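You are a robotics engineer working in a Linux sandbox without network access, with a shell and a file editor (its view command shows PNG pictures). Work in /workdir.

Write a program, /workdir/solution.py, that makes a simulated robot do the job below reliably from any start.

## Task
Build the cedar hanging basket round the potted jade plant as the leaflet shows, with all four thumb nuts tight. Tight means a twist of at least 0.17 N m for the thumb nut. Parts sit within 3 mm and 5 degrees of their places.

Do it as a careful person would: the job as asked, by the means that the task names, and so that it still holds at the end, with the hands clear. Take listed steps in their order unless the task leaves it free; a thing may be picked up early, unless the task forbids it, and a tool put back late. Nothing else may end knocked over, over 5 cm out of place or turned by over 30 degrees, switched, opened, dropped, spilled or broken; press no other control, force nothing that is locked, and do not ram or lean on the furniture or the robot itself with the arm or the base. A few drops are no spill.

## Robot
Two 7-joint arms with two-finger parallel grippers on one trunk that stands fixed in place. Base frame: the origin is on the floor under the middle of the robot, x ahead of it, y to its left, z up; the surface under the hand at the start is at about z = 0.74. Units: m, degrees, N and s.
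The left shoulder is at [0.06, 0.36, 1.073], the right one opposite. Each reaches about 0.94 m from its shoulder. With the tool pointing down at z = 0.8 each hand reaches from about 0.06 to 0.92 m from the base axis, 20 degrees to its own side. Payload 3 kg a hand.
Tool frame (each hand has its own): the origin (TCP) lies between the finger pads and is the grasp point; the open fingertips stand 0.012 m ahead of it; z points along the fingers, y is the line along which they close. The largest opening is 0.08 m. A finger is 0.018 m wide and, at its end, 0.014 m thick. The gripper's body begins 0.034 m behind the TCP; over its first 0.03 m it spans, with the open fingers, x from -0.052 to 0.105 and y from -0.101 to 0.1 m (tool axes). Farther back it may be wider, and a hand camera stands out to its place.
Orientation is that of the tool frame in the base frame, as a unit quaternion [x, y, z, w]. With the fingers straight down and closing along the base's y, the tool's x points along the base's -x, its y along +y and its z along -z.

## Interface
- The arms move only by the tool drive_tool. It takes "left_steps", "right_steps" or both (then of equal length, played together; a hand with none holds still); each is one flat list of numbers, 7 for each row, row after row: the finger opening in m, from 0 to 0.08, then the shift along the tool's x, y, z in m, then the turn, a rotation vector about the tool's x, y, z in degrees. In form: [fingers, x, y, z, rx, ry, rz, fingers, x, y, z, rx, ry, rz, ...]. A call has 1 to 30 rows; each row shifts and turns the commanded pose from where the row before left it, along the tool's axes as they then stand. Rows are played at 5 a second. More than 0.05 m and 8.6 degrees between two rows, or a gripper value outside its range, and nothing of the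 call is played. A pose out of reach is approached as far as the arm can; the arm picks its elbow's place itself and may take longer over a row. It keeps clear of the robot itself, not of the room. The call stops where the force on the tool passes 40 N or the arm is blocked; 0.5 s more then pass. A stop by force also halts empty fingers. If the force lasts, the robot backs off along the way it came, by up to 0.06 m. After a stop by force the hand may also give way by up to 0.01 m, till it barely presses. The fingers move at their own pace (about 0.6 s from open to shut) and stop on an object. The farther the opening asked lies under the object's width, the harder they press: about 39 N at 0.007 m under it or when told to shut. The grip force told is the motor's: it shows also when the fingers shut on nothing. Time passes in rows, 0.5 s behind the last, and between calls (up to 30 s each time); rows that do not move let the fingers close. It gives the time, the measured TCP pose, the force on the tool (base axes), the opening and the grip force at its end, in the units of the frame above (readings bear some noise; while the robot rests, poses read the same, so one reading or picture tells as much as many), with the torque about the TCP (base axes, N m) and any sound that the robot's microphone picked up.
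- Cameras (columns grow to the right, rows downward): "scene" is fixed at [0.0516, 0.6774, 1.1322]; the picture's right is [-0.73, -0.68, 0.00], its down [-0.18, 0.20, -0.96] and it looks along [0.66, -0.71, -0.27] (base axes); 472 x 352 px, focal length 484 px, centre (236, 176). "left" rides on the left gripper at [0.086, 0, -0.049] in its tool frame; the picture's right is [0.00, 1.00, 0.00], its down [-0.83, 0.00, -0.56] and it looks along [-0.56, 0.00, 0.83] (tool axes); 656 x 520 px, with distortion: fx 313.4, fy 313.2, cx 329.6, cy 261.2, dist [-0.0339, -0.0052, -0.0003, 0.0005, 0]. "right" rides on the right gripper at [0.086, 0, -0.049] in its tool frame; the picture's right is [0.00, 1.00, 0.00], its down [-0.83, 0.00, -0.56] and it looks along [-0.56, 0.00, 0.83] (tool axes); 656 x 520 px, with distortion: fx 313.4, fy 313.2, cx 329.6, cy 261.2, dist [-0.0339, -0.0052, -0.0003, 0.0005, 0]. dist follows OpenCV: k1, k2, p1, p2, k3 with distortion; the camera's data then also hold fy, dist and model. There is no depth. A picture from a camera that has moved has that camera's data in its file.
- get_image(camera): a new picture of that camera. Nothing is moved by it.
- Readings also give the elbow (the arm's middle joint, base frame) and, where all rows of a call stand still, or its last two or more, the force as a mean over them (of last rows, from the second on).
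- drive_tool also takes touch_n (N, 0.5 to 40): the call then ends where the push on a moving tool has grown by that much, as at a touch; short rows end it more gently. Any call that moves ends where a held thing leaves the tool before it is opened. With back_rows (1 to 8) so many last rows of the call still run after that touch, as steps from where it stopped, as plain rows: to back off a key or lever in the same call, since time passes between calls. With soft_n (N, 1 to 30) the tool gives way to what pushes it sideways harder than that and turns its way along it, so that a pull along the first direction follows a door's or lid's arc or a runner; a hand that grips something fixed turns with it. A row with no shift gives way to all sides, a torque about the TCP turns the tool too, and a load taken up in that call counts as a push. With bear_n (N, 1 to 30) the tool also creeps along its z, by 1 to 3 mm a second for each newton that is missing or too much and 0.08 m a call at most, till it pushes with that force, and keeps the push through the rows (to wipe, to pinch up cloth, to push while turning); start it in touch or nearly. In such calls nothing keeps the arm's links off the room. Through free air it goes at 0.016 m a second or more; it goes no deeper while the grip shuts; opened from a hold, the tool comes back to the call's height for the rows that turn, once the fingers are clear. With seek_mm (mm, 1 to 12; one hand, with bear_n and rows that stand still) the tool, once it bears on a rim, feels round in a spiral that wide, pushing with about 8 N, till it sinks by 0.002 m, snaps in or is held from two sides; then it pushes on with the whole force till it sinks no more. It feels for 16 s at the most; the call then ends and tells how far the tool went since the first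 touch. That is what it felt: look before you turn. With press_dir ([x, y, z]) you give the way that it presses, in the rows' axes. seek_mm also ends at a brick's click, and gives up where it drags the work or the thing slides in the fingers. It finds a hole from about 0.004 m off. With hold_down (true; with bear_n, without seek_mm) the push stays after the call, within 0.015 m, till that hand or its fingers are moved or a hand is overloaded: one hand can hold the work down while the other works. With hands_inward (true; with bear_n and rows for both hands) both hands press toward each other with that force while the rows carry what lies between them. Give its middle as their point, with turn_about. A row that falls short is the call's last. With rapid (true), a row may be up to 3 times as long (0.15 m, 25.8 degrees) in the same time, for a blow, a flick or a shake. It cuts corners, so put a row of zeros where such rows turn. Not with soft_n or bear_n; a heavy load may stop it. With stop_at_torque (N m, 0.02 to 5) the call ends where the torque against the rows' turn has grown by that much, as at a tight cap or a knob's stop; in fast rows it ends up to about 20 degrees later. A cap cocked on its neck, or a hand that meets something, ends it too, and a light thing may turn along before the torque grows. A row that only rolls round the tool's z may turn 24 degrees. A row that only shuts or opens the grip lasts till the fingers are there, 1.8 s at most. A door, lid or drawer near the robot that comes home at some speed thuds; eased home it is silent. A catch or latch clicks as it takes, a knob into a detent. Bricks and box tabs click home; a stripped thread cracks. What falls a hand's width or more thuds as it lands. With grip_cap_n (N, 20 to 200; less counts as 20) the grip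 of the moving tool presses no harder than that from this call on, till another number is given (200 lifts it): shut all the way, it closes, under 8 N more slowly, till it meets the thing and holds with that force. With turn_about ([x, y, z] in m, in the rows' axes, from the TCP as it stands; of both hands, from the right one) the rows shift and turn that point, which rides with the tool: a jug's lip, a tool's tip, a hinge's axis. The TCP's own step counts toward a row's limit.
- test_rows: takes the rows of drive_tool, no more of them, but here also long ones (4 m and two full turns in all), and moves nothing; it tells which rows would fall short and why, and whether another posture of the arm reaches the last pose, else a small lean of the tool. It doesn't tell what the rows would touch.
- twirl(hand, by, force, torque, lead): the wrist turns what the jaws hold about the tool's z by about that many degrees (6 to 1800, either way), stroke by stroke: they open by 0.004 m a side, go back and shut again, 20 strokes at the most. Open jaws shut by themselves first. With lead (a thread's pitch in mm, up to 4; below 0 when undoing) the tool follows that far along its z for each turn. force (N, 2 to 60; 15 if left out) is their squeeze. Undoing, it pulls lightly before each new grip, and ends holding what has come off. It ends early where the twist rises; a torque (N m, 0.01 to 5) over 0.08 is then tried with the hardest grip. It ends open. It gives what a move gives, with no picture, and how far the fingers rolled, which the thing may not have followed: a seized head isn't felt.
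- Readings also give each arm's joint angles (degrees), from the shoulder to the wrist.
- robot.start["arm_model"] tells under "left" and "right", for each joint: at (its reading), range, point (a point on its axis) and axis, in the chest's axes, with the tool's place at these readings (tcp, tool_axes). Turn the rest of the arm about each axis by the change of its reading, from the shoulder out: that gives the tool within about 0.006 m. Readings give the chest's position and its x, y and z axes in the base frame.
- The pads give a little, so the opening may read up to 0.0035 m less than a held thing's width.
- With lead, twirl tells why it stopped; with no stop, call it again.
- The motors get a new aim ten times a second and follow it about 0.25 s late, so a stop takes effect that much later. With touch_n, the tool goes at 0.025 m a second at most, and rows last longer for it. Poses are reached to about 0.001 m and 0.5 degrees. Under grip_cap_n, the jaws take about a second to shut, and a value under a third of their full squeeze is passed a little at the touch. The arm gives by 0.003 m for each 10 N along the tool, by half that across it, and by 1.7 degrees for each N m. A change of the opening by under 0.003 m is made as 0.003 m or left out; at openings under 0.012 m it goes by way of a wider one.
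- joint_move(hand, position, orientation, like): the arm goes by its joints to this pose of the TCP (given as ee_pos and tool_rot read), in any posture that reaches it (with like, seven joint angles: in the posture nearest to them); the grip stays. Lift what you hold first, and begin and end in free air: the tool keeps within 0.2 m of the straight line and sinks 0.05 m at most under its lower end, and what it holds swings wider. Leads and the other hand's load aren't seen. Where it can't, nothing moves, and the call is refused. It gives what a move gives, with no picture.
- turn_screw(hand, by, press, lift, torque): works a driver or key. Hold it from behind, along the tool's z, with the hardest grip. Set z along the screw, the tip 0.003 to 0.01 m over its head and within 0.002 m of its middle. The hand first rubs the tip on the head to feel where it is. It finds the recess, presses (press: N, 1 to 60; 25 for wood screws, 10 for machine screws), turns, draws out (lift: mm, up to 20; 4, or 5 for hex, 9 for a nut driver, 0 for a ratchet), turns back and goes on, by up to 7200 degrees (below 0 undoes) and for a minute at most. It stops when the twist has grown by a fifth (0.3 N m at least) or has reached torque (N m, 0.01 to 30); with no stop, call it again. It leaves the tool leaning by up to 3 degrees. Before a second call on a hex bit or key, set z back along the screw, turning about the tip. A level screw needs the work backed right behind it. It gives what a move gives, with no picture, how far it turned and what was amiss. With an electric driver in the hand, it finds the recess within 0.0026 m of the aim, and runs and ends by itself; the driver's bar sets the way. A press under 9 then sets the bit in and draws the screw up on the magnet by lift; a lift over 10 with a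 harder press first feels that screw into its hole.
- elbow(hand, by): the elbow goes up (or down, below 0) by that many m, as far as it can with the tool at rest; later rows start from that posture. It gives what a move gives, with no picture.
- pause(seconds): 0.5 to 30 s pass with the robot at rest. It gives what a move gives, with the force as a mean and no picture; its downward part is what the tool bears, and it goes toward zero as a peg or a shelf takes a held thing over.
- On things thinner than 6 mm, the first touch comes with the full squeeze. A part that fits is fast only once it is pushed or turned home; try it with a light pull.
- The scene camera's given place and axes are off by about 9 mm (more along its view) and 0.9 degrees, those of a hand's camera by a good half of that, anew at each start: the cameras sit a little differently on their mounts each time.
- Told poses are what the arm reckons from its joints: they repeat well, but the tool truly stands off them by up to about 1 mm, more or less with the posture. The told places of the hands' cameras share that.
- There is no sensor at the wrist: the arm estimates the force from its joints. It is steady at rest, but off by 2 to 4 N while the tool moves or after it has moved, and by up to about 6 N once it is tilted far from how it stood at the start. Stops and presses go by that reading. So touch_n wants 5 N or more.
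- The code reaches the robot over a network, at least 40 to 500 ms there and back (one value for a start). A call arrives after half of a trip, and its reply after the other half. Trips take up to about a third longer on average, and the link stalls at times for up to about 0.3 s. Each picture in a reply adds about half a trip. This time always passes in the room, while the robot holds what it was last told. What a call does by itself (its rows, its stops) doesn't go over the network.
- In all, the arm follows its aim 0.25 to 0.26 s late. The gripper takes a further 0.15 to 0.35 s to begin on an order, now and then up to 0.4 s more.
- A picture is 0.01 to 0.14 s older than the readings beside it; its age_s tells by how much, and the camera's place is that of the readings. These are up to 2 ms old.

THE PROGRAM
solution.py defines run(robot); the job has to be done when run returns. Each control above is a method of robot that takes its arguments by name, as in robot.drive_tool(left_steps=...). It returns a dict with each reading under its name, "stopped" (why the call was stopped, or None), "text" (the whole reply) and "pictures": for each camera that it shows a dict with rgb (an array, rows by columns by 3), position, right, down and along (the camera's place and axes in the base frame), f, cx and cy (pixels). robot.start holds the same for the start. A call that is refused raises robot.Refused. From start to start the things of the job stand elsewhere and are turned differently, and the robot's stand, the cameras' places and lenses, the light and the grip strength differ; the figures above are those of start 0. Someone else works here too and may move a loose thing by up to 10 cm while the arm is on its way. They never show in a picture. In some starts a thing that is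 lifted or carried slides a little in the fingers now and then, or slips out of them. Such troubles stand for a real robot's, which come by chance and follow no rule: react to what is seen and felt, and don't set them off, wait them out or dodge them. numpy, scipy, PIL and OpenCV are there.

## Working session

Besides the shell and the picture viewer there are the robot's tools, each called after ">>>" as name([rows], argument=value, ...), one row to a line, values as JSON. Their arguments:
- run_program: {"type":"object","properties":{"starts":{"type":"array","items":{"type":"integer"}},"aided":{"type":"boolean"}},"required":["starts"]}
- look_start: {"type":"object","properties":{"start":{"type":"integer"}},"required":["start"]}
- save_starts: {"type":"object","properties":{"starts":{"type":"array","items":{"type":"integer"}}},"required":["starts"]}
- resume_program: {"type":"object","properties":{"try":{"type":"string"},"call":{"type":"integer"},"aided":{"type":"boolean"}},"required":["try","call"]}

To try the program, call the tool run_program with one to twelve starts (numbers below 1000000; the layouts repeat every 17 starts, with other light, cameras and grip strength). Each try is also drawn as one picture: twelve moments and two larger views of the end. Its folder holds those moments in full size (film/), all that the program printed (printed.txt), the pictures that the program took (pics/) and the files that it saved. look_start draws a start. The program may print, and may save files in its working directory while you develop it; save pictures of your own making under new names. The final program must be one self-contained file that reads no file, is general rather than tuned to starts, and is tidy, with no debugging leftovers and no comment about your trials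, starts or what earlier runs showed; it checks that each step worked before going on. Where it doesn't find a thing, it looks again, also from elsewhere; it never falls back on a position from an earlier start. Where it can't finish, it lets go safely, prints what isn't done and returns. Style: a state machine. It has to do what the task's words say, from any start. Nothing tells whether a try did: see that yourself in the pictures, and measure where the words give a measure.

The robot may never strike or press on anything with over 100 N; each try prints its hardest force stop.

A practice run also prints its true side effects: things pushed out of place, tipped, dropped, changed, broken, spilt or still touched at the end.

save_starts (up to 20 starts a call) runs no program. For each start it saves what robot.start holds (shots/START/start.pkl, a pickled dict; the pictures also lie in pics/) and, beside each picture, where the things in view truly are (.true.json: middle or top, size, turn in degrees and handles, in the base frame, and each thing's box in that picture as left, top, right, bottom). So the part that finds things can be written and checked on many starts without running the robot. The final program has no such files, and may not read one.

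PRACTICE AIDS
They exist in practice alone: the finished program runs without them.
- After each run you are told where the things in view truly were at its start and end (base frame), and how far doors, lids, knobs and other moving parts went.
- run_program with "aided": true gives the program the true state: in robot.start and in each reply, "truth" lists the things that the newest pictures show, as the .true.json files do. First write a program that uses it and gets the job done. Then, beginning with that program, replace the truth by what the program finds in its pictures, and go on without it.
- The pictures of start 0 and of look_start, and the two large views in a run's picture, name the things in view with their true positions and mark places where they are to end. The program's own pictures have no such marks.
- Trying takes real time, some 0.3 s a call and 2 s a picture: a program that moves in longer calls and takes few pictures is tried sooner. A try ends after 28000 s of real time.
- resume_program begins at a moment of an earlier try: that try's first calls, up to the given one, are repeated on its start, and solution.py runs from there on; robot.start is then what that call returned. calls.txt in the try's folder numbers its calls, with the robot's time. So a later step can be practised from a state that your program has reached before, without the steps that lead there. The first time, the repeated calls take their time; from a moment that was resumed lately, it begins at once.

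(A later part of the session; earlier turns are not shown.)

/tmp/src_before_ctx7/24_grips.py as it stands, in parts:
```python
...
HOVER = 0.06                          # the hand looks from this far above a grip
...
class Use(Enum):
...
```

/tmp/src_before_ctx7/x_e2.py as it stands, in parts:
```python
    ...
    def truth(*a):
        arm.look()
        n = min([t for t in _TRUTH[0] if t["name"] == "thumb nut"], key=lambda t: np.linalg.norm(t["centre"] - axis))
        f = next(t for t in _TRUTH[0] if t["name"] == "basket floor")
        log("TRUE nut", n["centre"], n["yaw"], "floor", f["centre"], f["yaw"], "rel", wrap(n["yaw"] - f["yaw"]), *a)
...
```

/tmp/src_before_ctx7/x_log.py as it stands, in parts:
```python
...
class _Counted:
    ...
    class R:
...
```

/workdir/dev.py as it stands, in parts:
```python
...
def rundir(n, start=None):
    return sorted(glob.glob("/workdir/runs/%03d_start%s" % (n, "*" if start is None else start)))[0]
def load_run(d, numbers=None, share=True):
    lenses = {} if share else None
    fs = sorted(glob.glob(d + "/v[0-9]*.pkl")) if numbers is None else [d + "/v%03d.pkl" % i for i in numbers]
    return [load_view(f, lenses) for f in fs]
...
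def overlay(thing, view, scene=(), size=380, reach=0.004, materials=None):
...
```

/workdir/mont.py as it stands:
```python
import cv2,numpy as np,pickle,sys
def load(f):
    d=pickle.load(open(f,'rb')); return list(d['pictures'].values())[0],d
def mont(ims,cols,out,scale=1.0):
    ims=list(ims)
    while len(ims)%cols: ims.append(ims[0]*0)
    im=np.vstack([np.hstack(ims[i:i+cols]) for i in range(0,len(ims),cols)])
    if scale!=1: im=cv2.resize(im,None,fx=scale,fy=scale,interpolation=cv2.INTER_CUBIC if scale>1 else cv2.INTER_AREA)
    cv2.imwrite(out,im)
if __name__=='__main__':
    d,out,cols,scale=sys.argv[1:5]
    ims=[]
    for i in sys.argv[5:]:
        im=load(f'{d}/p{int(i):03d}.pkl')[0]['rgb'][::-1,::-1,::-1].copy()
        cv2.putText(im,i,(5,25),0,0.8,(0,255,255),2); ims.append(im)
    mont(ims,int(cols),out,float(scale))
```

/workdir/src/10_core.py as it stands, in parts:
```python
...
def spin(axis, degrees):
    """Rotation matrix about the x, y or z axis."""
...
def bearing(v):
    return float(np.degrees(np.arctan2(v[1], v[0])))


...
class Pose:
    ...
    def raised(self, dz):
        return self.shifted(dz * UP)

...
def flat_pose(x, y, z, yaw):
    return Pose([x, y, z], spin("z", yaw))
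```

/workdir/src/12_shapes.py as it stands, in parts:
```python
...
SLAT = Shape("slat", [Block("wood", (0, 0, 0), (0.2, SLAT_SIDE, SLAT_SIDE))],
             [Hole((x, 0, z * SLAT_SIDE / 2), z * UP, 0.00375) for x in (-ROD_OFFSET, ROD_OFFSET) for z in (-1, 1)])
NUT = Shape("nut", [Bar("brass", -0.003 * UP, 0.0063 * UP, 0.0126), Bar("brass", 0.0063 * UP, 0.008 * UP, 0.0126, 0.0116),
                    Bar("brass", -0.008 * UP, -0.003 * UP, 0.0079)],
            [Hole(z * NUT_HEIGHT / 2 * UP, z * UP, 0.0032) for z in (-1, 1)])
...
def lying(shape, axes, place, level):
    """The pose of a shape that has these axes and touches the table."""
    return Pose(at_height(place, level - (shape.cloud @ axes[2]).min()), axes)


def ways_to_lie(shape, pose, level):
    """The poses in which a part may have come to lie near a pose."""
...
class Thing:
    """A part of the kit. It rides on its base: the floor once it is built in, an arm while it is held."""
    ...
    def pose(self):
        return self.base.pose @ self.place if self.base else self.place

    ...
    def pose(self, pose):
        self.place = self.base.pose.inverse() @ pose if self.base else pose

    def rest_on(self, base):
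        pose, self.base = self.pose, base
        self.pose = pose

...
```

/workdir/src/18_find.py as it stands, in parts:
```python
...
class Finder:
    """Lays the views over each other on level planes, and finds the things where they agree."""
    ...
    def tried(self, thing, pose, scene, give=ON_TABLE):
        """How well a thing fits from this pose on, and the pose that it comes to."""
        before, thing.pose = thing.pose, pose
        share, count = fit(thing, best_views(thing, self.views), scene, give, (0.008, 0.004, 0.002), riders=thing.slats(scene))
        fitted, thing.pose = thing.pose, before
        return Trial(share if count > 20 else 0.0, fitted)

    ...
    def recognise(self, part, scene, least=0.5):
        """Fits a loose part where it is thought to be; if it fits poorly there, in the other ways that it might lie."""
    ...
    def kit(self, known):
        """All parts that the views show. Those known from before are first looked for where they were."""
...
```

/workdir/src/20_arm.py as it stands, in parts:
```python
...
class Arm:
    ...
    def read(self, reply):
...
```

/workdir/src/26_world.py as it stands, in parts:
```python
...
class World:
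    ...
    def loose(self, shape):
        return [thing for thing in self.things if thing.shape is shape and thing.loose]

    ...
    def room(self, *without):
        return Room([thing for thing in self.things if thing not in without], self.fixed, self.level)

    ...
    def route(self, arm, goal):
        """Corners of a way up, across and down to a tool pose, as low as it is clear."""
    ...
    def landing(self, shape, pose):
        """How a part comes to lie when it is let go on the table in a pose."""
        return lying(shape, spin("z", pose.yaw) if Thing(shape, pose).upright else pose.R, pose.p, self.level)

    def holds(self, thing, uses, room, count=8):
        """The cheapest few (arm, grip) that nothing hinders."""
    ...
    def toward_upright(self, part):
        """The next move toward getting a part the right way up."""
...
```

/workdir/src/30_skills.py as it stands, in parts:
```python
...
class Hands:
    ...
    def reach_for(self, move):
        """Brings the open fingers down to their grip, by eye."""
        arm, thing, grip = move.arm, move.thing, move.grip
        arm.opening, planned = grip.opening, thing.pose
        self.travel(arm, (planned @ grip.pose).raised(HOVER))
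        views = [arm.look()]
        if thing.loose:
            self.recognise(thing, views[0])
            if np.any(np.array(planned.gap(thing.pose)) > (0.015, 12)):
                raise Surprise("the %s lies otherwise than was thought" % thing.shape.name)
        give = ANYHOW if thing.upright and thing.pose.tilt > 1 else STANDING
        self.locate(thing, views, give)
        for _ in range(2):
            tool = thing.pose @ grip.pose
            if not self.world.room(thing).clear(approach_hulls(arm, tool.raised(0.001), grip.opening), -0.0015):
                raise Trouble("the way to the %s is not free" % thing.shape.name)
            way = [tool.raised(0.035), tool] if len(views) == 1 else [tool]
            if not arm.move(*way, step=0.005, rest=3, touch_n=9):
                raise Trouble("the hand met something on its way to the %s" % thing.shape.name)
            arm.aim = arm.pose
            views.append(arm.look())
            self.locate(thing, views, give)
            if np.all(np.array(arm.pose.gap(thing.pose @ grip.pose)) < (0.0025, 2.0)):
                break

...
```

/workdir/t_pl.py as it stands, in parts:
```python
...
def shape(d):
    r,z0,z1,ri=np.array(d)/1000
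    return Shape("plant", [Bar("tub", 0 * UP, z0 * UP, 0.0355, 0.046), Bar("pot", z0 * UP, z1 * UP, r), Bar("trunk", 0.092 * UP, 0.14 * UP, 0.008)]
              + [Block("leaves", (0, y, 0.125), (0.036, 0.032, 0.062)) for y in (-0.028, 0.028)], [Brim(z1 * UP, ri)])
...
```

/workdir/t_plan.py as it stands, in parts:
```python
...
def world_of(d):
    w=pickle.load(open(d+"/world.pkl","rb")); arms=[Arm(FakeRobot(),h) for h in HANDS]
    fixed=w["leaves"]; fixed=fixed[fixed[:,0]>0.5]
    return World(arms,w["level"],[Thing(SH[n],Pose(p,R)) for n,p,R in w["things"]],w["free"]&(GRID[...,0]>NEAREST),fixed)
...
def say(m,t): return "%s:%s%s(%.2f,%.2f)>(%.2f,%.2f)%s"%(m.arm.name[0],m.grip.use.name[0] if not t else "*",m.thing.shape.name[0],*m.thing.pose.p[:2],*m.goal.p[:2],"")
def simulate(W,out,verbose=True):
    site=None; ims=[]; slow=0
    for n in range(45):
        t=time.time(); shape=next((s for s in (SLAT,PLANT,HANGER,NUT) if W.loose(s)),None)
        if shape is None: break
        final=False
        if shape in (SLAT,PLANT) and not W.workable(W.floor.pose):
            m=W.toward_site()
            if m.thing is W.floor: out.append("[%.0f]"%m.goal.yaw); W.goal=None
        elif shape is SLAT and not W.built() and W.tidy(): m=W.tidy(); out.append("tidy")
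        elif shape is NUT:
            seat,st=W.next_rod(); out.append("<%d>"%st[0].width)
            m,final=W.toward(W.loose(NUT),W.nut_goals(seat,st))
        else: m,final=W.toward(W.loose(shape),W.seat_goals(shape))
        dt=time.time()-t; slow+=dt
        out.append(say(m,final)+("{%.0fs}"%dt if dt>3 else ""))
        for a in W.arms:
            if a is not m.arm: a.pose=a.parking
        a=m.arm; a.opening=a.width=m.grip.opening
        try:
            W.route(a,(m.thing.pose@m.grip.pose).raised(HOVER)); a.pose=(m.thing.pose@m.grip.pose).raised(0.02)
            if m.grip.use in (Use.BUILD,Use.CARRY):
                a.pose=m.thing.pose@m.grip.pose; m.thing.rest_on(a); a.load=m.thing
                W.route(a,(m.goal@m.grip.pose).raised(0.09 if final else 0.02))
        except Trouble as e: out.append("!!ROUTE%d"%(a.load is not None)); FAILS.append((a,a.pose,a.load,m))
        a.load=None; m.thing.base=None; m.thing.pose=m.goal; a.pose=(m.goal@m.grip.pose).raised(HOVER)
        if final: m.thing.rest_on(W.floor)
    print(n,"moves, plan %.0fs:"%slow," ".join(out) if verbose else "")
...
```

View /workdir/v/m.png

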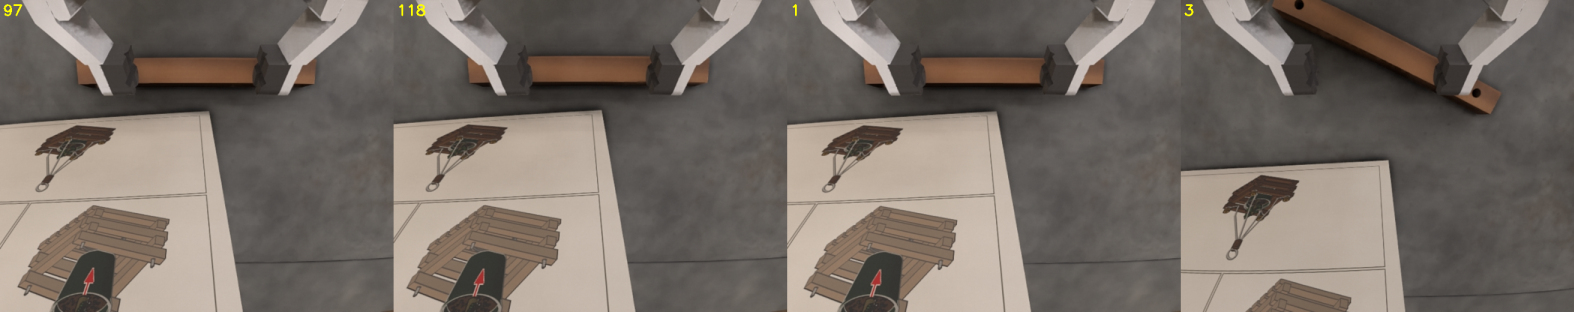

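```bash
cd /workdir; sed -i 's/Trial(share if count > 20 else 0.0, fitted)/Trial(share if count > 12 else 0.0, fitted)/' src/18_find.py; sed -i 's/^        if thing.loose:\n            self.recognise/XX/' src/30_skills.py; python3 - <<'E'
s=open("/workdir/src/30_skills.py").read()
s=s.replace("        if thing.loose:\n            self.recognise","        if thing.loose and grip.use is not Use.RAKE:\n            self.recognise")
open("/workdir/src/30_skills.py","w").write(s)
E
cat > t_fall.py <<'E'
from dev import *
import time
ims=[]
good=load_run(rundir(26,0),[30,33,40,41,73]); lens={v.hand:v.lens for v in good}
def lst(v): return v.truth["things"] if isinstance(v.truth,dict) else v.truth or []
def relens(vs):
    for v in vs: v.lens=lens[v.hand]
    return vs
vs=relens(load_run(rundir(11)))
print([(t["centre"],t["tilt"],t["yaw"]) for t in lst(vs[0]) if t["name"]=="thumb nut"])
for views in [[v] for v in vs]+[vs]:
    n=Thing(NUT,flat_pose(0.524,-0.184,0.748,0)); F=Finder(views,0.74); t=time.time()
    tr=sorted([F.tried(n,p,[]) for p in ways_to_lie(NUT,n.pose,0.74)],key=lambda t:-t.share)
    ok=F.recognise(n,[],0.45); print([v.number for v in views],ok,n.pose.p,"tilt %.0f lean %.0f"%(n.pose.tilt,bearing(n.pose.R[:,2])),["%.2f:%.0f/%.0f"%(t.share,t.pose.tilt,bearing(t.pose.R[:,2])) for t in tr[:5]],"up %.2f"%max(t.share for t in tr if t.pose.tilt<1),"%.1fs"%(time.time()-t))
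    if len(views)==1: ims.append(overlay(n,views[0],size=220))
vs=relens(load_run(rundir(12,0)))
for v in vs[:8]:
    for t in lst(v):
        if t["name"]=="cedar slat" and t["tilt"]>30:
            s=Thing(SLAT,flat_pose(*t["centre"],t["yaw"])); F=Finder([v],0.74); a=F.tried(s,s.pose,[]).share; ok=F.recognise(s,[],0.45); print(v.number,t["centre"],t["tilt"],"flat %.2f"%a,ok,s.pose.p,s.pose.tilt,F.tried(s,s.pose,[]).share); ims.append(overlay(s,v,size=220))
mont(ims,6,"v/m.png")
vs=load_run(rundir(26,0),range(104,122)); W=vs[-1].world; t=time.time(); things=Finder(vs,0.7395).kit(W)
print("%.0fs"%(time.time()-t),[(t.shape.name,t.pose.p.round(3),round(t.pose.yaw),round(t.pose.tilt)) for t in things if t.base is None],[(t["centre"],t["yaw"]) for t in lst(vs[3]) if "floor" in t["name"]])
E
python3 t_fall.py
```

```text
[([0.456, 0.113, 0.748], 0, 46.0), ([0.582, -0.051, 0.748], 0, -173.0), ([0.524, -0.184, 0.753], 67, 116.0), ([0.536, -0.289, 0.748], 0, 25.0)]
[1] True [ 0.5245 -0.1849  0.7527] tilt 67 lean 68 ['0.70:67/68', '0.66:90/58', '0.64:67/59', '0.57:90/149', '0.48:67/52'] up 0.33 0.3s
[2] True [ 0.5245 -0.1849  0.7527] tilt 67 lean 63 ['1.00:67/63', '0.91:90/-62', '0.84:67/54', '0.81:67/88', '0.81:90/-35'] up 0.60 0.3s
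[3] True [ 0.5244 -0.1849  0.7527] tilt 67 lean 60 ['1.00:67/60', '0.95:180/0', '0.95:67/37', '0.89:90/-35', '0.85:90/123'] up 0.00 0.1s
[4] True [ 0.5243 -0.1849  0.7527] tilt 67 lean 60 ['1.00:67/60', '0.95:180/0', '0.84:67/36', '0.83:90/-36', '0.78:67/0'] up 0.00 0.1s
[5] True [ 0.5243 -0.1849  0.7527] tilt 67 lean 60 ['1.00:67/60', '0.95:180/0', '0.83:90/-35', '0.80:90/123', '0.79:67/37'] up 0.00 0.1s
[6] True [ 0.5243 -0.185   0.7527] tilt 67 lean 60 ['1.00:67/60', '0.95:180/0', '0.80:90/124', '0.79:67/37', '0.78:90/-35'] up 0.00 0.1s
[7] True [ 0.5242 -0.1849  0.7527] tilt 67 lean 60 ['1.00:67/60', '0.95:180/0', '0.84:67/37', '0.83:90/-36', '0.80:90/123'] up 0.00 0.1s
[8] True [ 0.5243 -0.185   0.7527] tilt 67 lean 60 ['1.00:67/60', '0.95:180/0', '0.89:90/-35', '0.79:67/37', '0.79:90/33'] up 0.00 0.1s
[9] True [ 0.5243 -0.1849  0.7527] tilt 67 lean 60 ['1.00:67/60', '0.95:180/0', '0.84:67/37', '0.83:90/-35', '0.80:90/124'] up 0.00 0.1s
[1, 2, 3, 4, 5, 6, 7, 8, 9] True [ 0.5243 -0.1849  0.7527] tilt 67 lean 61 ['0.91:67/61', '0.85:67/58', '0.76:67/66', '0.58:90/128', '0.58:180/0'] up 0.39 1.0s
3 [0.504, 0.089, 0.75] 90 flat 0.56 True [0.5037 0.0885 0.75  ] 90.0 0.75
4 [0.504, 0.089, 0.78] 90 flat 0.56 True [0.5043 0.0891 0.7791] 0.32730471205784933 0.5555555555555556
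5 [0.502, 0.184, 0.75] 90 flat 0.70 True [0.5017 0.1845 0.75  ] 90.0 0.972972972972973
12s [('floor', array([ 0.51, -0.05,  0.74]), -30, 0), ('nut', array([ 0.691, -0.001,  0.747]), -53, 0), ('nut', array([0.42 , 0.06 , 0.746]), 0, 0), ('nut', array([ 0.492, -0.319,  0.748]), 0, 0)] [([0.509, -0.05, 0.793], -30.0)]
```

View /workdir/v/m.png

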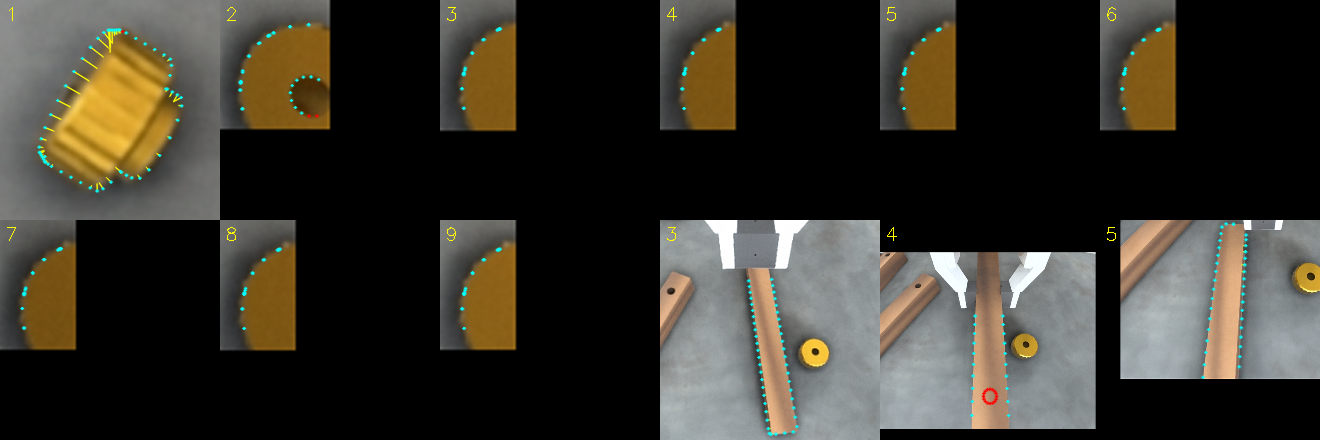

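```bash
cd /workdir; cat > t_swing.py <<'E'
from t_plan import *
rng=np.random.default_rng(int(sys.argv[2]))
print({s.name:len(v) for s,v in SWINGS.items()})
for d in sorted(glob.glob("runs/%s*"%sys.argv[1])):
    for trial in range(4):
        W=world_of(d); shape=(SLAT,NUT)[trial%2]; c=[t for t in W.loose(shape) if W.holds(t,(Use.BUILD,),W.room(t),1)]
        if not c: continue
        t=c[rng.integers(len(c))]
        R=spin("z",t.pose.yaw)@spin("x",90) if shape is SLAT else spin("z",rng.uniform(0,360))@spin("y",(67,90,180)[rng.integers(3)])
        t.pose=lying(shape,R,t.pose.p,W.level); out=["%s tilt %.0f:"%(shape.name,t.pose.tilt)]; t0=time.time()
        try:
            for n in range(6):
                if t.upright: break
                m=W.toward_upright(t); a=m.arm; a.opening=a.width=m.grip.opening
                for o in W.arms: o.pose=o.parking
                W.route(a,(m.thing.pose@m.grip.pose).raised(HOVER)); a.pose=(m.thing.pose@m.grip.pose); m.thing.rest_on(a); a.pose=a.pose.raised(0.02); a.load=m.thing
                try: W.route(a,(m.goal@m.grip.pose).raised(0.02))
                except Trouble: out.append("!!ROUTE")
                out.append(say(m,0)+"t%.0f>%.0f"%(180-a.pose.tilt,180-(m.goal@m.grip.pose).tilt))
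                a.load=None; m.thing.base=None; m.thing.pose=W.landing(m.thing.shape,m.goal)
                if m.thing.shape is NUT and 100<m.thing.pose.tilt<115: m.thing.pose=lying(NUT,spin("z",bearing(m.goal.R[:,2]))@spin("y",90),m.goal.p,W.level)
                out.append("=%.0f"%m.thing.pose.tilt)
        except Trouble as e: out.append("FAIL %s"%e)
        print(d[-7:]," ".join(out),"%.0fs"%(time.time()-t0))
E
sed -i 's/out.append("<%d>"%st\[0\].width)/out.append("<%d>"%max(s.width for s in st))/' t_plan.py
(python3 t_plan.py 014 > /tmp/p.txt 2>&1) & python3 t_swing.py 014 0 2>&1 | cut -c1-220; wait; cut -c1-900 /tmp/p.txt
```

```text
Still running in the background as job /tmp/bash_jobs.1000/5c7684ef65e4 (pid 6842).
```

```bash
cat /tmp/bash_jobs.1000/5c7684ef65e4/stdout; cut -c1-900 /tmp/p.txt; ps aux | grep "t_\(plan\|swing\)" | head
```

```text
(no output)
```

```bash
kill 6847; sleep 1; cd /workdir; timeout 200 python3 -u t_swing.py 014 0 2>&1 | cut -c1-220; cut -c1-900 /tmp/p.txt
```

```text
{'slat': 14, 'nut': 48}
start35 slat tilt 90: l:Cs(0.76,0.11)>(0.57,0.12)t15>75 =90 l:Cs(0.57,0.12)>(0.39,-0.03)t45>45 =0 1s
start35 nut tilt 67: r:Cn(0.56,0.05)>(0.57,0.06)t45>30 =0 0s
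start35 slat tilt 90: l:Cs(0.65,0.10)>(0.63,0.09)t30>60 =90 r:Cs(0.63,0.09)>(0.39,-0.03)t45>45 =0 1s
start35 nut tilt 67: FAIL no way to turn the nut the right way up 0s
start36 slat tilt 90: l:Cs(0.73,0.14)>(0.54,0.15)t15>75 =90 l:Cs(0.54,0.15)>(0.51,0.21)t45>45 =0 1s
start36 nut tilt 180: r:Cn(0.74,-0.34)>(0.75,-0.36)t0>0 =180 r:Cn(0.75,-0.36)>(0.75,-0.36)t0>0 =180 r:Cn(0.75,-0.36)>(0.75,-0.36)t0>0 =180 r:Cn(0.75,-0.36)>(0.75,-0.36)t0>0 =180 r:Cn(0.75,-0.36)>(0.75,-0.36)t0>0 =180 r:C
start36 slat tilt 90: l:Cs(0.73,0.14)>(0.54,0.15)t15>75 =90 l:Cs(0.54,0.15)>(0.51,0.21)t45>45 =0 1s
start36 nut tilt 90: l:Cn(0.60,-0.06)>(0.51,-0.06)t0>0 =90 r:Cn(0.51,-0.06)>(0.48,-0.06)t30>45 =0 1s
start37 slat tilt 90: r:Cs(0.48,0.13)>(0.48,0.12)t45>45 =90 l:Cs(0.48,0.12)>(0.48,0.12)t45>45 =0 0s
start37 nut tilt 90: r:Bh(0.78,-0.48)>(0.72,-0.54)t0>0 =0 r:Cn(0.83,-0.35)>(0.72,-0.36)t0>0 =90 r:Cn(0.72,-0.36)>(0.72,-0.33)t30>45 =0 1s
start37 slat tilt 90: l:Cs(0.75,0.13)>(0.57,0.27)t15>15 =90 l:Cs(0.57,0.27)>(0.54,0.21)t30>60 =90 r:Cs(0.54,0.21)>(0.48,0.21)t45>45 =0 1s
start37 nut tilt 67: r:Cn(0.79,-0.27)>(0.63,-0.33)t30>45 =0 1s
start38 slat tilt 90: l:Cs(0.78,0.15)>(0.69,0.03)t15>75 =90 l:Cs(0.69,0.03)>(0.48,-0.15)t45>45 =0 1s
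start38 nut tilt 67: r:Cn(0.55,-0.03)>(0.57,-0.06)t0>45 =0 0s
start38 slat tilt 90: l:Cs(0.71,0.17)>(0.72,0.15)t30>60 =90 l:Cs(0.72,0.15)>(0.57,0.27)t45>45 =0 1s
start38 nut tilt 67: l:Cn(0.55,-0.03)>(0.57,-0.06)t30>45 =0 0s
start39 slat tilt 90: l:Cs(0.42,0.01)>(0.42,-0.00)t45>45 =90 FAIL no clear way for the right hand 1s
start39 nut tilt 67: r:Cn(0.45,-0.11)>(0.45,-0.12)t45>30 =0 0s
start39 slat tilt 90: l:Cs(0.78,0.17)>(0.54,0.21)t15>15 =90 l:Cs(0.54,0.21)>(0.54,0.21)t30>60 =90 r:Cs(0.54,0.21)>(0.45,0.21)t45>45 =0 1s
start39 nut tilt 90: r:Bp(0.58,-0.32)>(0.45,-0.27)t0>0 =0 r:Cn(0.69,-0.31)>(0.69,-0.30)t0>0 =90 r:Cn(0.69,-0.30)>(0.69,-0.30)t30>45 =0 1s
start40 slat tilt 90: l:Cs(0.71,0.22)>(0.72,0.24)t45>45 =90 l:Cs(0.72,0.24)>(0.60,0.33)t45>45 =0 1s
start40 nut tilt 180: r:Cn(0.66,-0.28)>(0.66,-0.30)t0>0 =180 r:Cn(0.66,-0.30)>(0.66,-0.30)t0>0 =180 r:Cn(0.66,-0.30)>(0.66,-0.30)t0>0 =180 r:Cn(0.66,-0.30)>(0.66,-0.30)t0>0 =180 r:Cn(0.66,-0.30)>(0.66,-0.30)t0>0 =180 r:C
start40 slat tilt 90: l:Cs(0.71,0.22)>(0.72,0.24)t45>45 =90 l:Cs(0.72,0.24)>(0.60,0.33)t45>45 =0 1s
start40 nut tilt 180: r:Cn(0.66,-0.28)>(0.66,-0.30)t0>0 =180 r:Cn(0.66,-0.30)>(0.66,-0.30)t0>0 =180 r:Cn(0.66,-0.30)>(0.66,-0.30)t0>0 =180 r:Cn(0.66,-0.30)>(0.66,-0.30)t0>0 =180 r:Cn(0.66,-0.30)>(0.66,-0.30)t0>0 =180 r:C
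start41 slat tilt 90: l:Cs(0.79,0.13)>(0.51,0.18)t15>75 =90 l:Cs(0.51,0.18)>(0.48,0.18)t45>45 =0 1s
```

```bash
cat /tmp/p.txt; ps aux | grep -E "t_plan|t_swing" | grep -v grep; cd /workdir; wc -l src/*.py; ls
```

```text
   108 src/10_core.py
   252 src/12_shapes.py
   131 src/15_view.py
   105 src/16_fit.py
   109 src/17_calib.py
   196 src/18_find.py
   161 src/20_arm.py
    84 src/22_room.py
   125 src/24_grips.py
   392 src/26_world.py
   367 src/30_skills.py
   172 src/40_job.py
    28 src/x_arm0.py
    15 src/x_e1.py
    50 src/x_e2.py
    13 src/x_e3.py
    33 src/x_e4.py
    33 src/x_exp.py
   111 src/x_log.py
     1 src/x_opt.py
    10 src/x_util.py
  2496 total
__pycache__
ba0.py
ba1.py
ba2.py
ba3.py
cal0.npy
cals.pkl
cals2.pkl
col.py
dev.py
devcam.py
fk.py
lg.sh
lib0.py
m1.py
m2.py
m3.py
mk.sh
mont.py
montage.py
ov.py
pics
res.sh
runs
shots
solution.py
src
start0
t_cal.py
t_dbg.py
t_dbg2.py
t_dims.py
t_dims2.py
t_dims3.py
t_fall.py
t_find.py
t_fl.py
t_fore.py
t_hand.py
t_leaf.py
t_nut.py
t_pl.py
t_plan.py
t_pot.py
t_rec.py
t_rod.py
t_share.py
t_site.py
t_site2.py
t_site3.py
t_stat.py
t_swing.py
t_wall.py
v
```

```bash
kill 6846; cd /workdir; cat src/10_core.py src/12_shapes.py
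```

```text
from collections import namedtuple
from enum import Enum
from itertools import islice, product

import cv2
import numpy as np
from scipy import ndimage
from scipy.optimize import least_squares
from scipy.spatial.transform import Rotation

HANDS = ("left", "right")
UP = np.array([0.0, 0.0, 1.0])
DOWN = np.diag([-1.0, 1.0, -1.0])     # tool axes: fingers down, camera on the robot's side
OPEN = 0.08


# ---------------------------------------------------------------- poses

def spin(axis, degrees):
    """Rotation matrix about the x, y or z axis."""
    c, s = np.cos(np.radians(degrees)), np.sin(np.radians(degrees))
    i, j = {"x": (1, 2), "y": (2, 0), "z": (0, 1)}[axis]
    R = np.eye(3)
    R[i, i], R[i, j], R[j, i], R[j, j] = c, -s, s, c
    return R


def rotation(vector):
    return cv2.Rodrigues(np.asarray(vector, float).reshape(3, 1))[0]


def rotvec(R):
    return Rotation.from_matrix(R).as_rotvec()


def wrap(degrees, period=360.0):
    return (degrees + period / 2) % period - period / 2


def bearing(v):
    return float(np.degrees(np.arctan2(v[1], v[0])))


def heading(degrees):
    return spin("z", degrees)[:, 0]


def unit(v):
    return v / np.maximum(np.linalg.norm(v, axis=-1, keepdims=True), 1e-12)


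def cross(a, b):
    return np.array([a[1] * b[2] - a[2] * b[1], a[2] * b[0] - a[0] * b[2], a[0] * b[1] - a[1] * b[0]])


def at_height(p, z):
    return np.array([p[0], p[1], z])


def tool_axes(yaw, pitch=0.0, roll=0.0):
    """Fingers down, the camera on the side opposite to `yaw`; a positive pitch raises the camera."""
    return spin("z", yaw) @ spin("x", roll) @ spin("y", pitch) @ DOWN


class Pose:
    """A rigid frame: origin p and axes R."""

    def __init__(self, p, R=None):
        self.p = np.array(p, float)
        self.R = np.eye(3) if R is None else np.array(R, float)

    def __matmul__(self, other):
        return Pose(self.p + self.R @ other.p, self.R @ other.R)

    def __call__(self, points):
        return np.asarray(points) @ self.R.T + self.p

    def inverse(self):
        return Pose(-self.R.T @ self.p, self.R.T)

    def shifted(self, shift):
        return Pose(self.p + shift, self.R)

    def raised(self, dz):
        return self.shifted(dz * UP)

    def nudged(self, twist):
        """Shifted and turned about its own origin, both along the outer axes."""
        return Pose(self.p + twist[:3], rotation(twist[3:]) @ self.R)

    def twist_to(self, other):
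        return np.r_[other.p - self.p, rotvec(other.R @ self.R.T)]

    def gap(self, other):
        twist = self.twist_to(other)
        return np.linalg.norm(twist[:3]), np.degrees(np.linalg.norm(twist[3:]))

    @property
    def yaw(self):
        return bearing(self.R[:, 0])

    @property
    def tilt(self):
        return float(np.degrees(np.arccos(np.clip(self.R[2, 2], -1, 1))))


def flat_pose(x, y, z, yaw):
    return Pose([x, y, z], spin("z", yaw))


# ---------------------------------------------------------------- the things of the job

SLAT_SIDE = 0.02
ROD_OFFSET = 0.08                     # the rods stand at plus or minus this, both ways, from the floor's middle
ROD_TOP = 0.107
BOARD_TOP = 0.012
RAIL_TOP = 0.032
STACK_TOP = RAIL_TOP + 3 * SLAT_SIDE
EYE_THICKNESS = 0.003
NUT_HEIGHT = 0.016
CORNERS = ROD_OFFSET * np.array([[1.0, 1, 0], [-1, 1, 0], [-1, -1, 0], [1, -1, 0]])

# For each material: the map in which it stands out, and by how much at least (grey levels; below 0 if darker).
CONTRASTS = {"wood": ("warm", 14), "brass": ("gold", 18), "pot": ("lush", 6), "steel": ("blue", 22),
             "iron": ("red", -10), "hole": ("red", -22), "soil": ("lush", -6)}


def box_surface(low, high, spacing=0.005):
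    lines = [np.linspace(a, b, max(2, int(np.ceil((b - a) / spacing)) + 1)) for a, b in zip(low, high)]
    points = np.stack(np.meshgrid(*lines, indexing="ij"), -1).reshape(-1, 3)
    return points[((points == np.array(low)) | (points == np.array(high))).any(1)]


def circle(axis, count):
    """Unit vectors all round an axis."""
    first = unit(np.cross(axis, np.eye(3)[np.argmin(np.abs(axis))]))
    angles = np.linspace(0, 2 * np.pi, count, endpoint=False)[:, None]
    return np.cos(angles) * first + np.sin(angles) * np.cross(axis, first)


def middles(length, spacing):
    count = max(2, int(round(length / spacing)))
    return (np.arange(count)[:, None] + 0.5) / count


class Block:
    """A box along the axes of its thing."""

    def __init__(self, material, middle, size):
        self.material, self.middle, self.half = material, np.array(middle, float), np.array(size, float) / 2
        points, along, faces = [], [], []
        for i, a, b in np.ndindex(3, 2, 2):
            normals = np.eye(3)[[(i + 1) % 3, (i + 2) % 3]] * [[2 * a - 1], [2 * b - 1]]
            steps = (2 * middles(2 * self.half[i], 0.007) - 1) * np.eye(3)[i]
            points.append(self.middle + (normals.sum(0) + steps) * self.half)
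            along += [np.eye(3)[i]] * len(steps)
            faces += [normals] * len(steps)
        self.points, self.along, self.faces = np.vstack(points), np.array(along), np.array(faces)

    def surface(self):
        return box_surface(self.middle - self.half, self.middle + self.half, 0.007)

    def outline(self, eye):
        """Points on the outline as seen from `eye`, the way it runs there, and the way outward."""
        facing = np.einsum("nfi,ni->nf", self.faces, eye - self.points) > 0
        edge = facing[:, 0] != facing[:, 1]
        return self.points[edge], self.along[edge], self.faces[edge].sum(1)

    def depth(self, eye, rays):
        ends = (self.middle - eye + self.half * [[[-1]], [[1]]]) / rays
        enter, leave = ends.min(0).max(1), ends.max(0).min(1)
        return np.where((enter < leave) & (enter > 0), enter, np.inf)


class Bar:
    """A cylinder or cone from a to b."""

    def __init__(self, material, a, b, radius, end_radius=None):
        self.material, self.a, self.b, self.radius = material, np.array(a, float), np.array(b, float), radius
        self.length = np.linalg.norm(self.b - self.a)
        self.axis = (self.b - self.a) / self.length
        self.flare = 0.0 if end_radius is None else (end_radius - radius) / self.length
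        self.round = circle(self.axis, int(np.clip(radius / 0.0005, 8, 48)))

    def skin(self, along, outward):
        return self.a + along * self.axis + (self.radius + self.flare * along) * outward

    def surface(self):
        along = np.linspace(0, self.length, int(self.length / 0.007) + 2)
        lids = [self.a + end * self.axis + share * (self.radius + self.flare * end) * self.round[::3]
                for end in (0, self.length) for share in np.arange(0, self.radius - 0.004, 0.008) / self.radius]
        return np.vstack([self.skin(s, self.round) for s in along] + lids)

    def outline(self, eye):
        height = (eye - self.a) @ self.axis
        across = eye - self.a - height * self.axis
        limit = self.radius + self.flare * height
        parts = [(np.empty((0, 3)),) * 3]
        if abs(limit) < np.linalg.norm(across):
            cosine = limit / np.linalg.norm(across)
            along = middles(self.length, min(0.007, self.length / 5)) * self.length
            for sine in np.sqrt(1 - cosine ** 2) * np.array([-1, 1]):
                outward = cosine * unit(across) + sine * np.cross(self.axis, unit(across)) + 0 * along
                parts.append((self.skin(along, outward), self.axis + self.flare * outward, outward))
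        if self.radius > 0.0025:
            for end, way in ((0.0, -1), (self.length, 1)):
                outward = self.round[(self.round @ across > limit) != (way * (height - end) > 0)]
                parts.append((self.skin(end, outward), np.cross(self.axis, outward), outward + way * self.axis))
        return [np.vstack(column) for column in zip(*parts)]

    def depth(self, eye, rays):
        offset = eye - self.a
        start, rate = offset @ self.axis, rays @ self.axis + 1e-12
        near, far = np.sort((np.array([[0], [self.length]]) - start) / rate, 0)
        radius = self.radius + self.flare * start
        a = 1 - rate ** 2 * (1 + self.flare ** 2)
        b = rays @ offset - rate * (start + self.flare * radius)
        c = offset @ offset - start ** 2 - radius ** 2
        best = np.full(len(rays), np.inf)
        entry = (-b - np.sqrt(np.maximum(b * b - a * c, 0))) / np.where(np.abs(a) < 1e-9, 1e-9, a) + 1e-5
        for t in (np.clip(entry, near, far), near):
            best = np.where((a * t * t + 2 * b * t + c < 0) & (t > 0), t, best)
        return best


class Hole:
    """The mouth of a bore in a flat face."""
    material = "hole"

    def __init__(self, middle, normal, radius):
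        self.middle, self.normal, self.radius = np.array(middle, float), np.array(normal, float), radius
        self.round = circle(self.normal, 16)

    def shown(self, eye):
        return np.full(len(self.round), unit(eye - self.middle) @ self.normal > 0.2)

    def outline(self, eye):
        outward = self.round[self.shown(eye)]
        return self.middle + self.radius * outward, np.cross(self.normal, outward), outward


class Brim(Hole):
    """The inner edge of the pot's rim; its near part stands out against the soil."""
    material = "soil"

    def __init__(self, middle, radius):
        super().__init__(middle, UP, radius)
        self.round = circle(UP, 72)

    def shown(self, eye):
        return self.round @ unit(at_height(eye, 0)) > 0.85


def hoop(material, middle, axis, radius, thickness, count):
    points = np.array(middle) + radius * circle(np.array(axis, float), count)
    return [Bar(material, a, b, thickness / 2) for a, b in zip(points, np.roll(points, 1, 0))]


class Shape:
    """The form of a kind of thing, in its own frame."""

    def __init__(self, name, solids, holes=()):
        self.name, self.solids = name, solids
        self.marks = [part for part in solids if part.material in CONTRASTS] + list(holes)
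        self.cloud = np.vstack([part.surface() for part in solids])
        self.low, self.high = self.cloud.min(0), self.cloud.max(0)
        self.middle = (self.low + self.high) / 2
        self.radius = np.linalg.norm(self.cloud - self.middle, axis=1).max()
        self.tall = self.high[2] - self.low[2] > 0.05


def floor_shape():
    solids = [Block(material, (0, y, (low + high) / 2), (0.199, 0.024, high - low)) for y in np.linspace(-0.08, 0.08, 6)
              for material, low, high in (("shade", 0, BOARD_TOP - 0.0005), ("wood", BOARD_TOP - 0.0005, BOARD_TOP))]
    solids += [Block("wood", (x, 0, RAIL_TOP - SLAT_SIDE / 2), (SLAT_SIDE, 0.2, SLAT_SIDE)) for x in (-0.08, 0.08)]
    solids += hoop("ring", (0, 0, BOARD_TOP + 0.004), UP, 0.045, 0.008, 10)
    for corner in CORNERS:
        solids += [Bar("shank", corner + RAIL_TOP * UP, corner + 0.093 * UP, 0.003),
                   Bar("steel", corner + 0.093 * UP, corner + 0.102 * UP, 0.0031),
                   Bar("steel", corner + 0.102 * UP, corner + ROD_TOP * UP, 0.0031, 0.0022)]
    return Shape("floor", solids)


def hanger_shape():
    solids = [Bar("wood", 0.172 * UP, 0.208 * UP, 0.013)] + hoop("loop", 0.2245 * UP, (0, 1, 0), 0.0165, 0.004, 10)
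    for corner in CORNERS:
        bends = [r * unit(corner) + z * UP for r, z in ((0.102, 0.003), (0.075, 0.003), (0.066, 0.05), (0.007, 0.172))]
        solids += [Bar("iron", corner, corner + EYE_THICKNESS * UP, 0.0105), Bar("tab", bends[0], bends[1], 0.003)]
        solids += [Bar("iron", a, b, 0.0018) for a, b in zip(bends[1:], bends[2:])]
    return Shape("hanger", solids)


FLOOR = floor_shape()
HANGER = hanger_shape()
SLAT = Shape("slat", [Block("wood", (0, 0, 0), (0.2, SLAT_SIDE, SLAT_SIDE))],
             [Hole((x, 0, z * SLAT_SIDE / 2), z * UP, 0.00375) for x in (-ROD_OFFSET, ROD_OFFSET) for z in (-1, 1)])
NUT = Shape("nut", [Bar("brass", -0.003 * UP, 0.0063 * UP, 0.0126), Bar("brass", 0.0063 * UP, 0.008 * UP, 0.0126, 0.0116),
                    Bar("brass", -0.008 * UP, -0.003 * UP, 0.0079)],
            [Hole(z * NUT_HEIGHT / 2 * UP, z * UP, 0.0032) for z in (-1, 1)])
PLANT = Shape("plant", [Bar("tub", 0 * UP, 0.0857 * UP, 0.0355, 0.046), Bar("pot", 0.0857 * UP, 0.0915 * UP, 0.0497),
                        Bar("trunk", 0.092 * UP, 0.14 * UP, 0.008)]
              + [Block("leaves", (0, y, 0.125), (0.036, 0.032, 0.062)) for y in (-0.028, 0.028)], [Brim(0.0915 * UP, 0.0466)])
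KIT = {FLOOR: 1, SLAT: 6, PLANT: 1, HANGER: 1, NUT: 4}
NUT_TILTS = (67, 90)                  # a nut on its side lies at one of these


def lying(shape, axes, place, level):
    """The pose of a shape that has these axes and touches the table."""
    return Pose(at_height(place, level - (shape.cloud @ axes[2]).min()), axes)


def ways_to_lie(shape, pose, level):
    """The poses in which a part may have come to lie near a pose."""
    turn = spin("z", pose.yaw)
    ways = [(np.eye(3), 0.0)]
    if shape is SLAT:
        ways = product((np.eye(3), spin("x", 90)), np.arange(-0.096, 0.1, 0.012))
    if shape is NUT:
        ways += [(spin("y", 180), 0.0)] + [(spin("z", yaw) @ spin("y", tilt), 0.0) for tilt in NUT_TILTS for yaw in range(0, 360, 30)]
    return [lying(shape, turn @ axes, pose.p + along * turn[:, 0], level) for axes, along in ways]


class Thing:
    """A part of the kit. It rides on its base: the floor once it is built in, an arm while it is held."""

    def __init__(self, shape, pose, base=None):
        self.shape, self.base = shape, base
        self.pose = pose

    @property
    def pose(self):
        return self.base.pose @ self.place if self.base else self.place

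    @pose.setter
    def pose(self, pose):
        self.place = self.base.pose.inverse() @ pose if self.base else pose

    def rest_on(self, base):
        pose, self.base = self.pose, base
        self.pose = pose

    def slats(self, scene):
        """The slats that ride on it."""
        return [other for other in scene if other.base is self and other.shape is SLAT]

    @property
    def loose(self):
        return self.base is None and self.shape is not FLOOR

    @property
    def upright(self):
        return self.pose.tilt < 30

    @property
    def middle(self):
        return self.pose(self.shape.middle)

    @property
    def cloud(self):
        return self.pose(self.shape.cloud)
```

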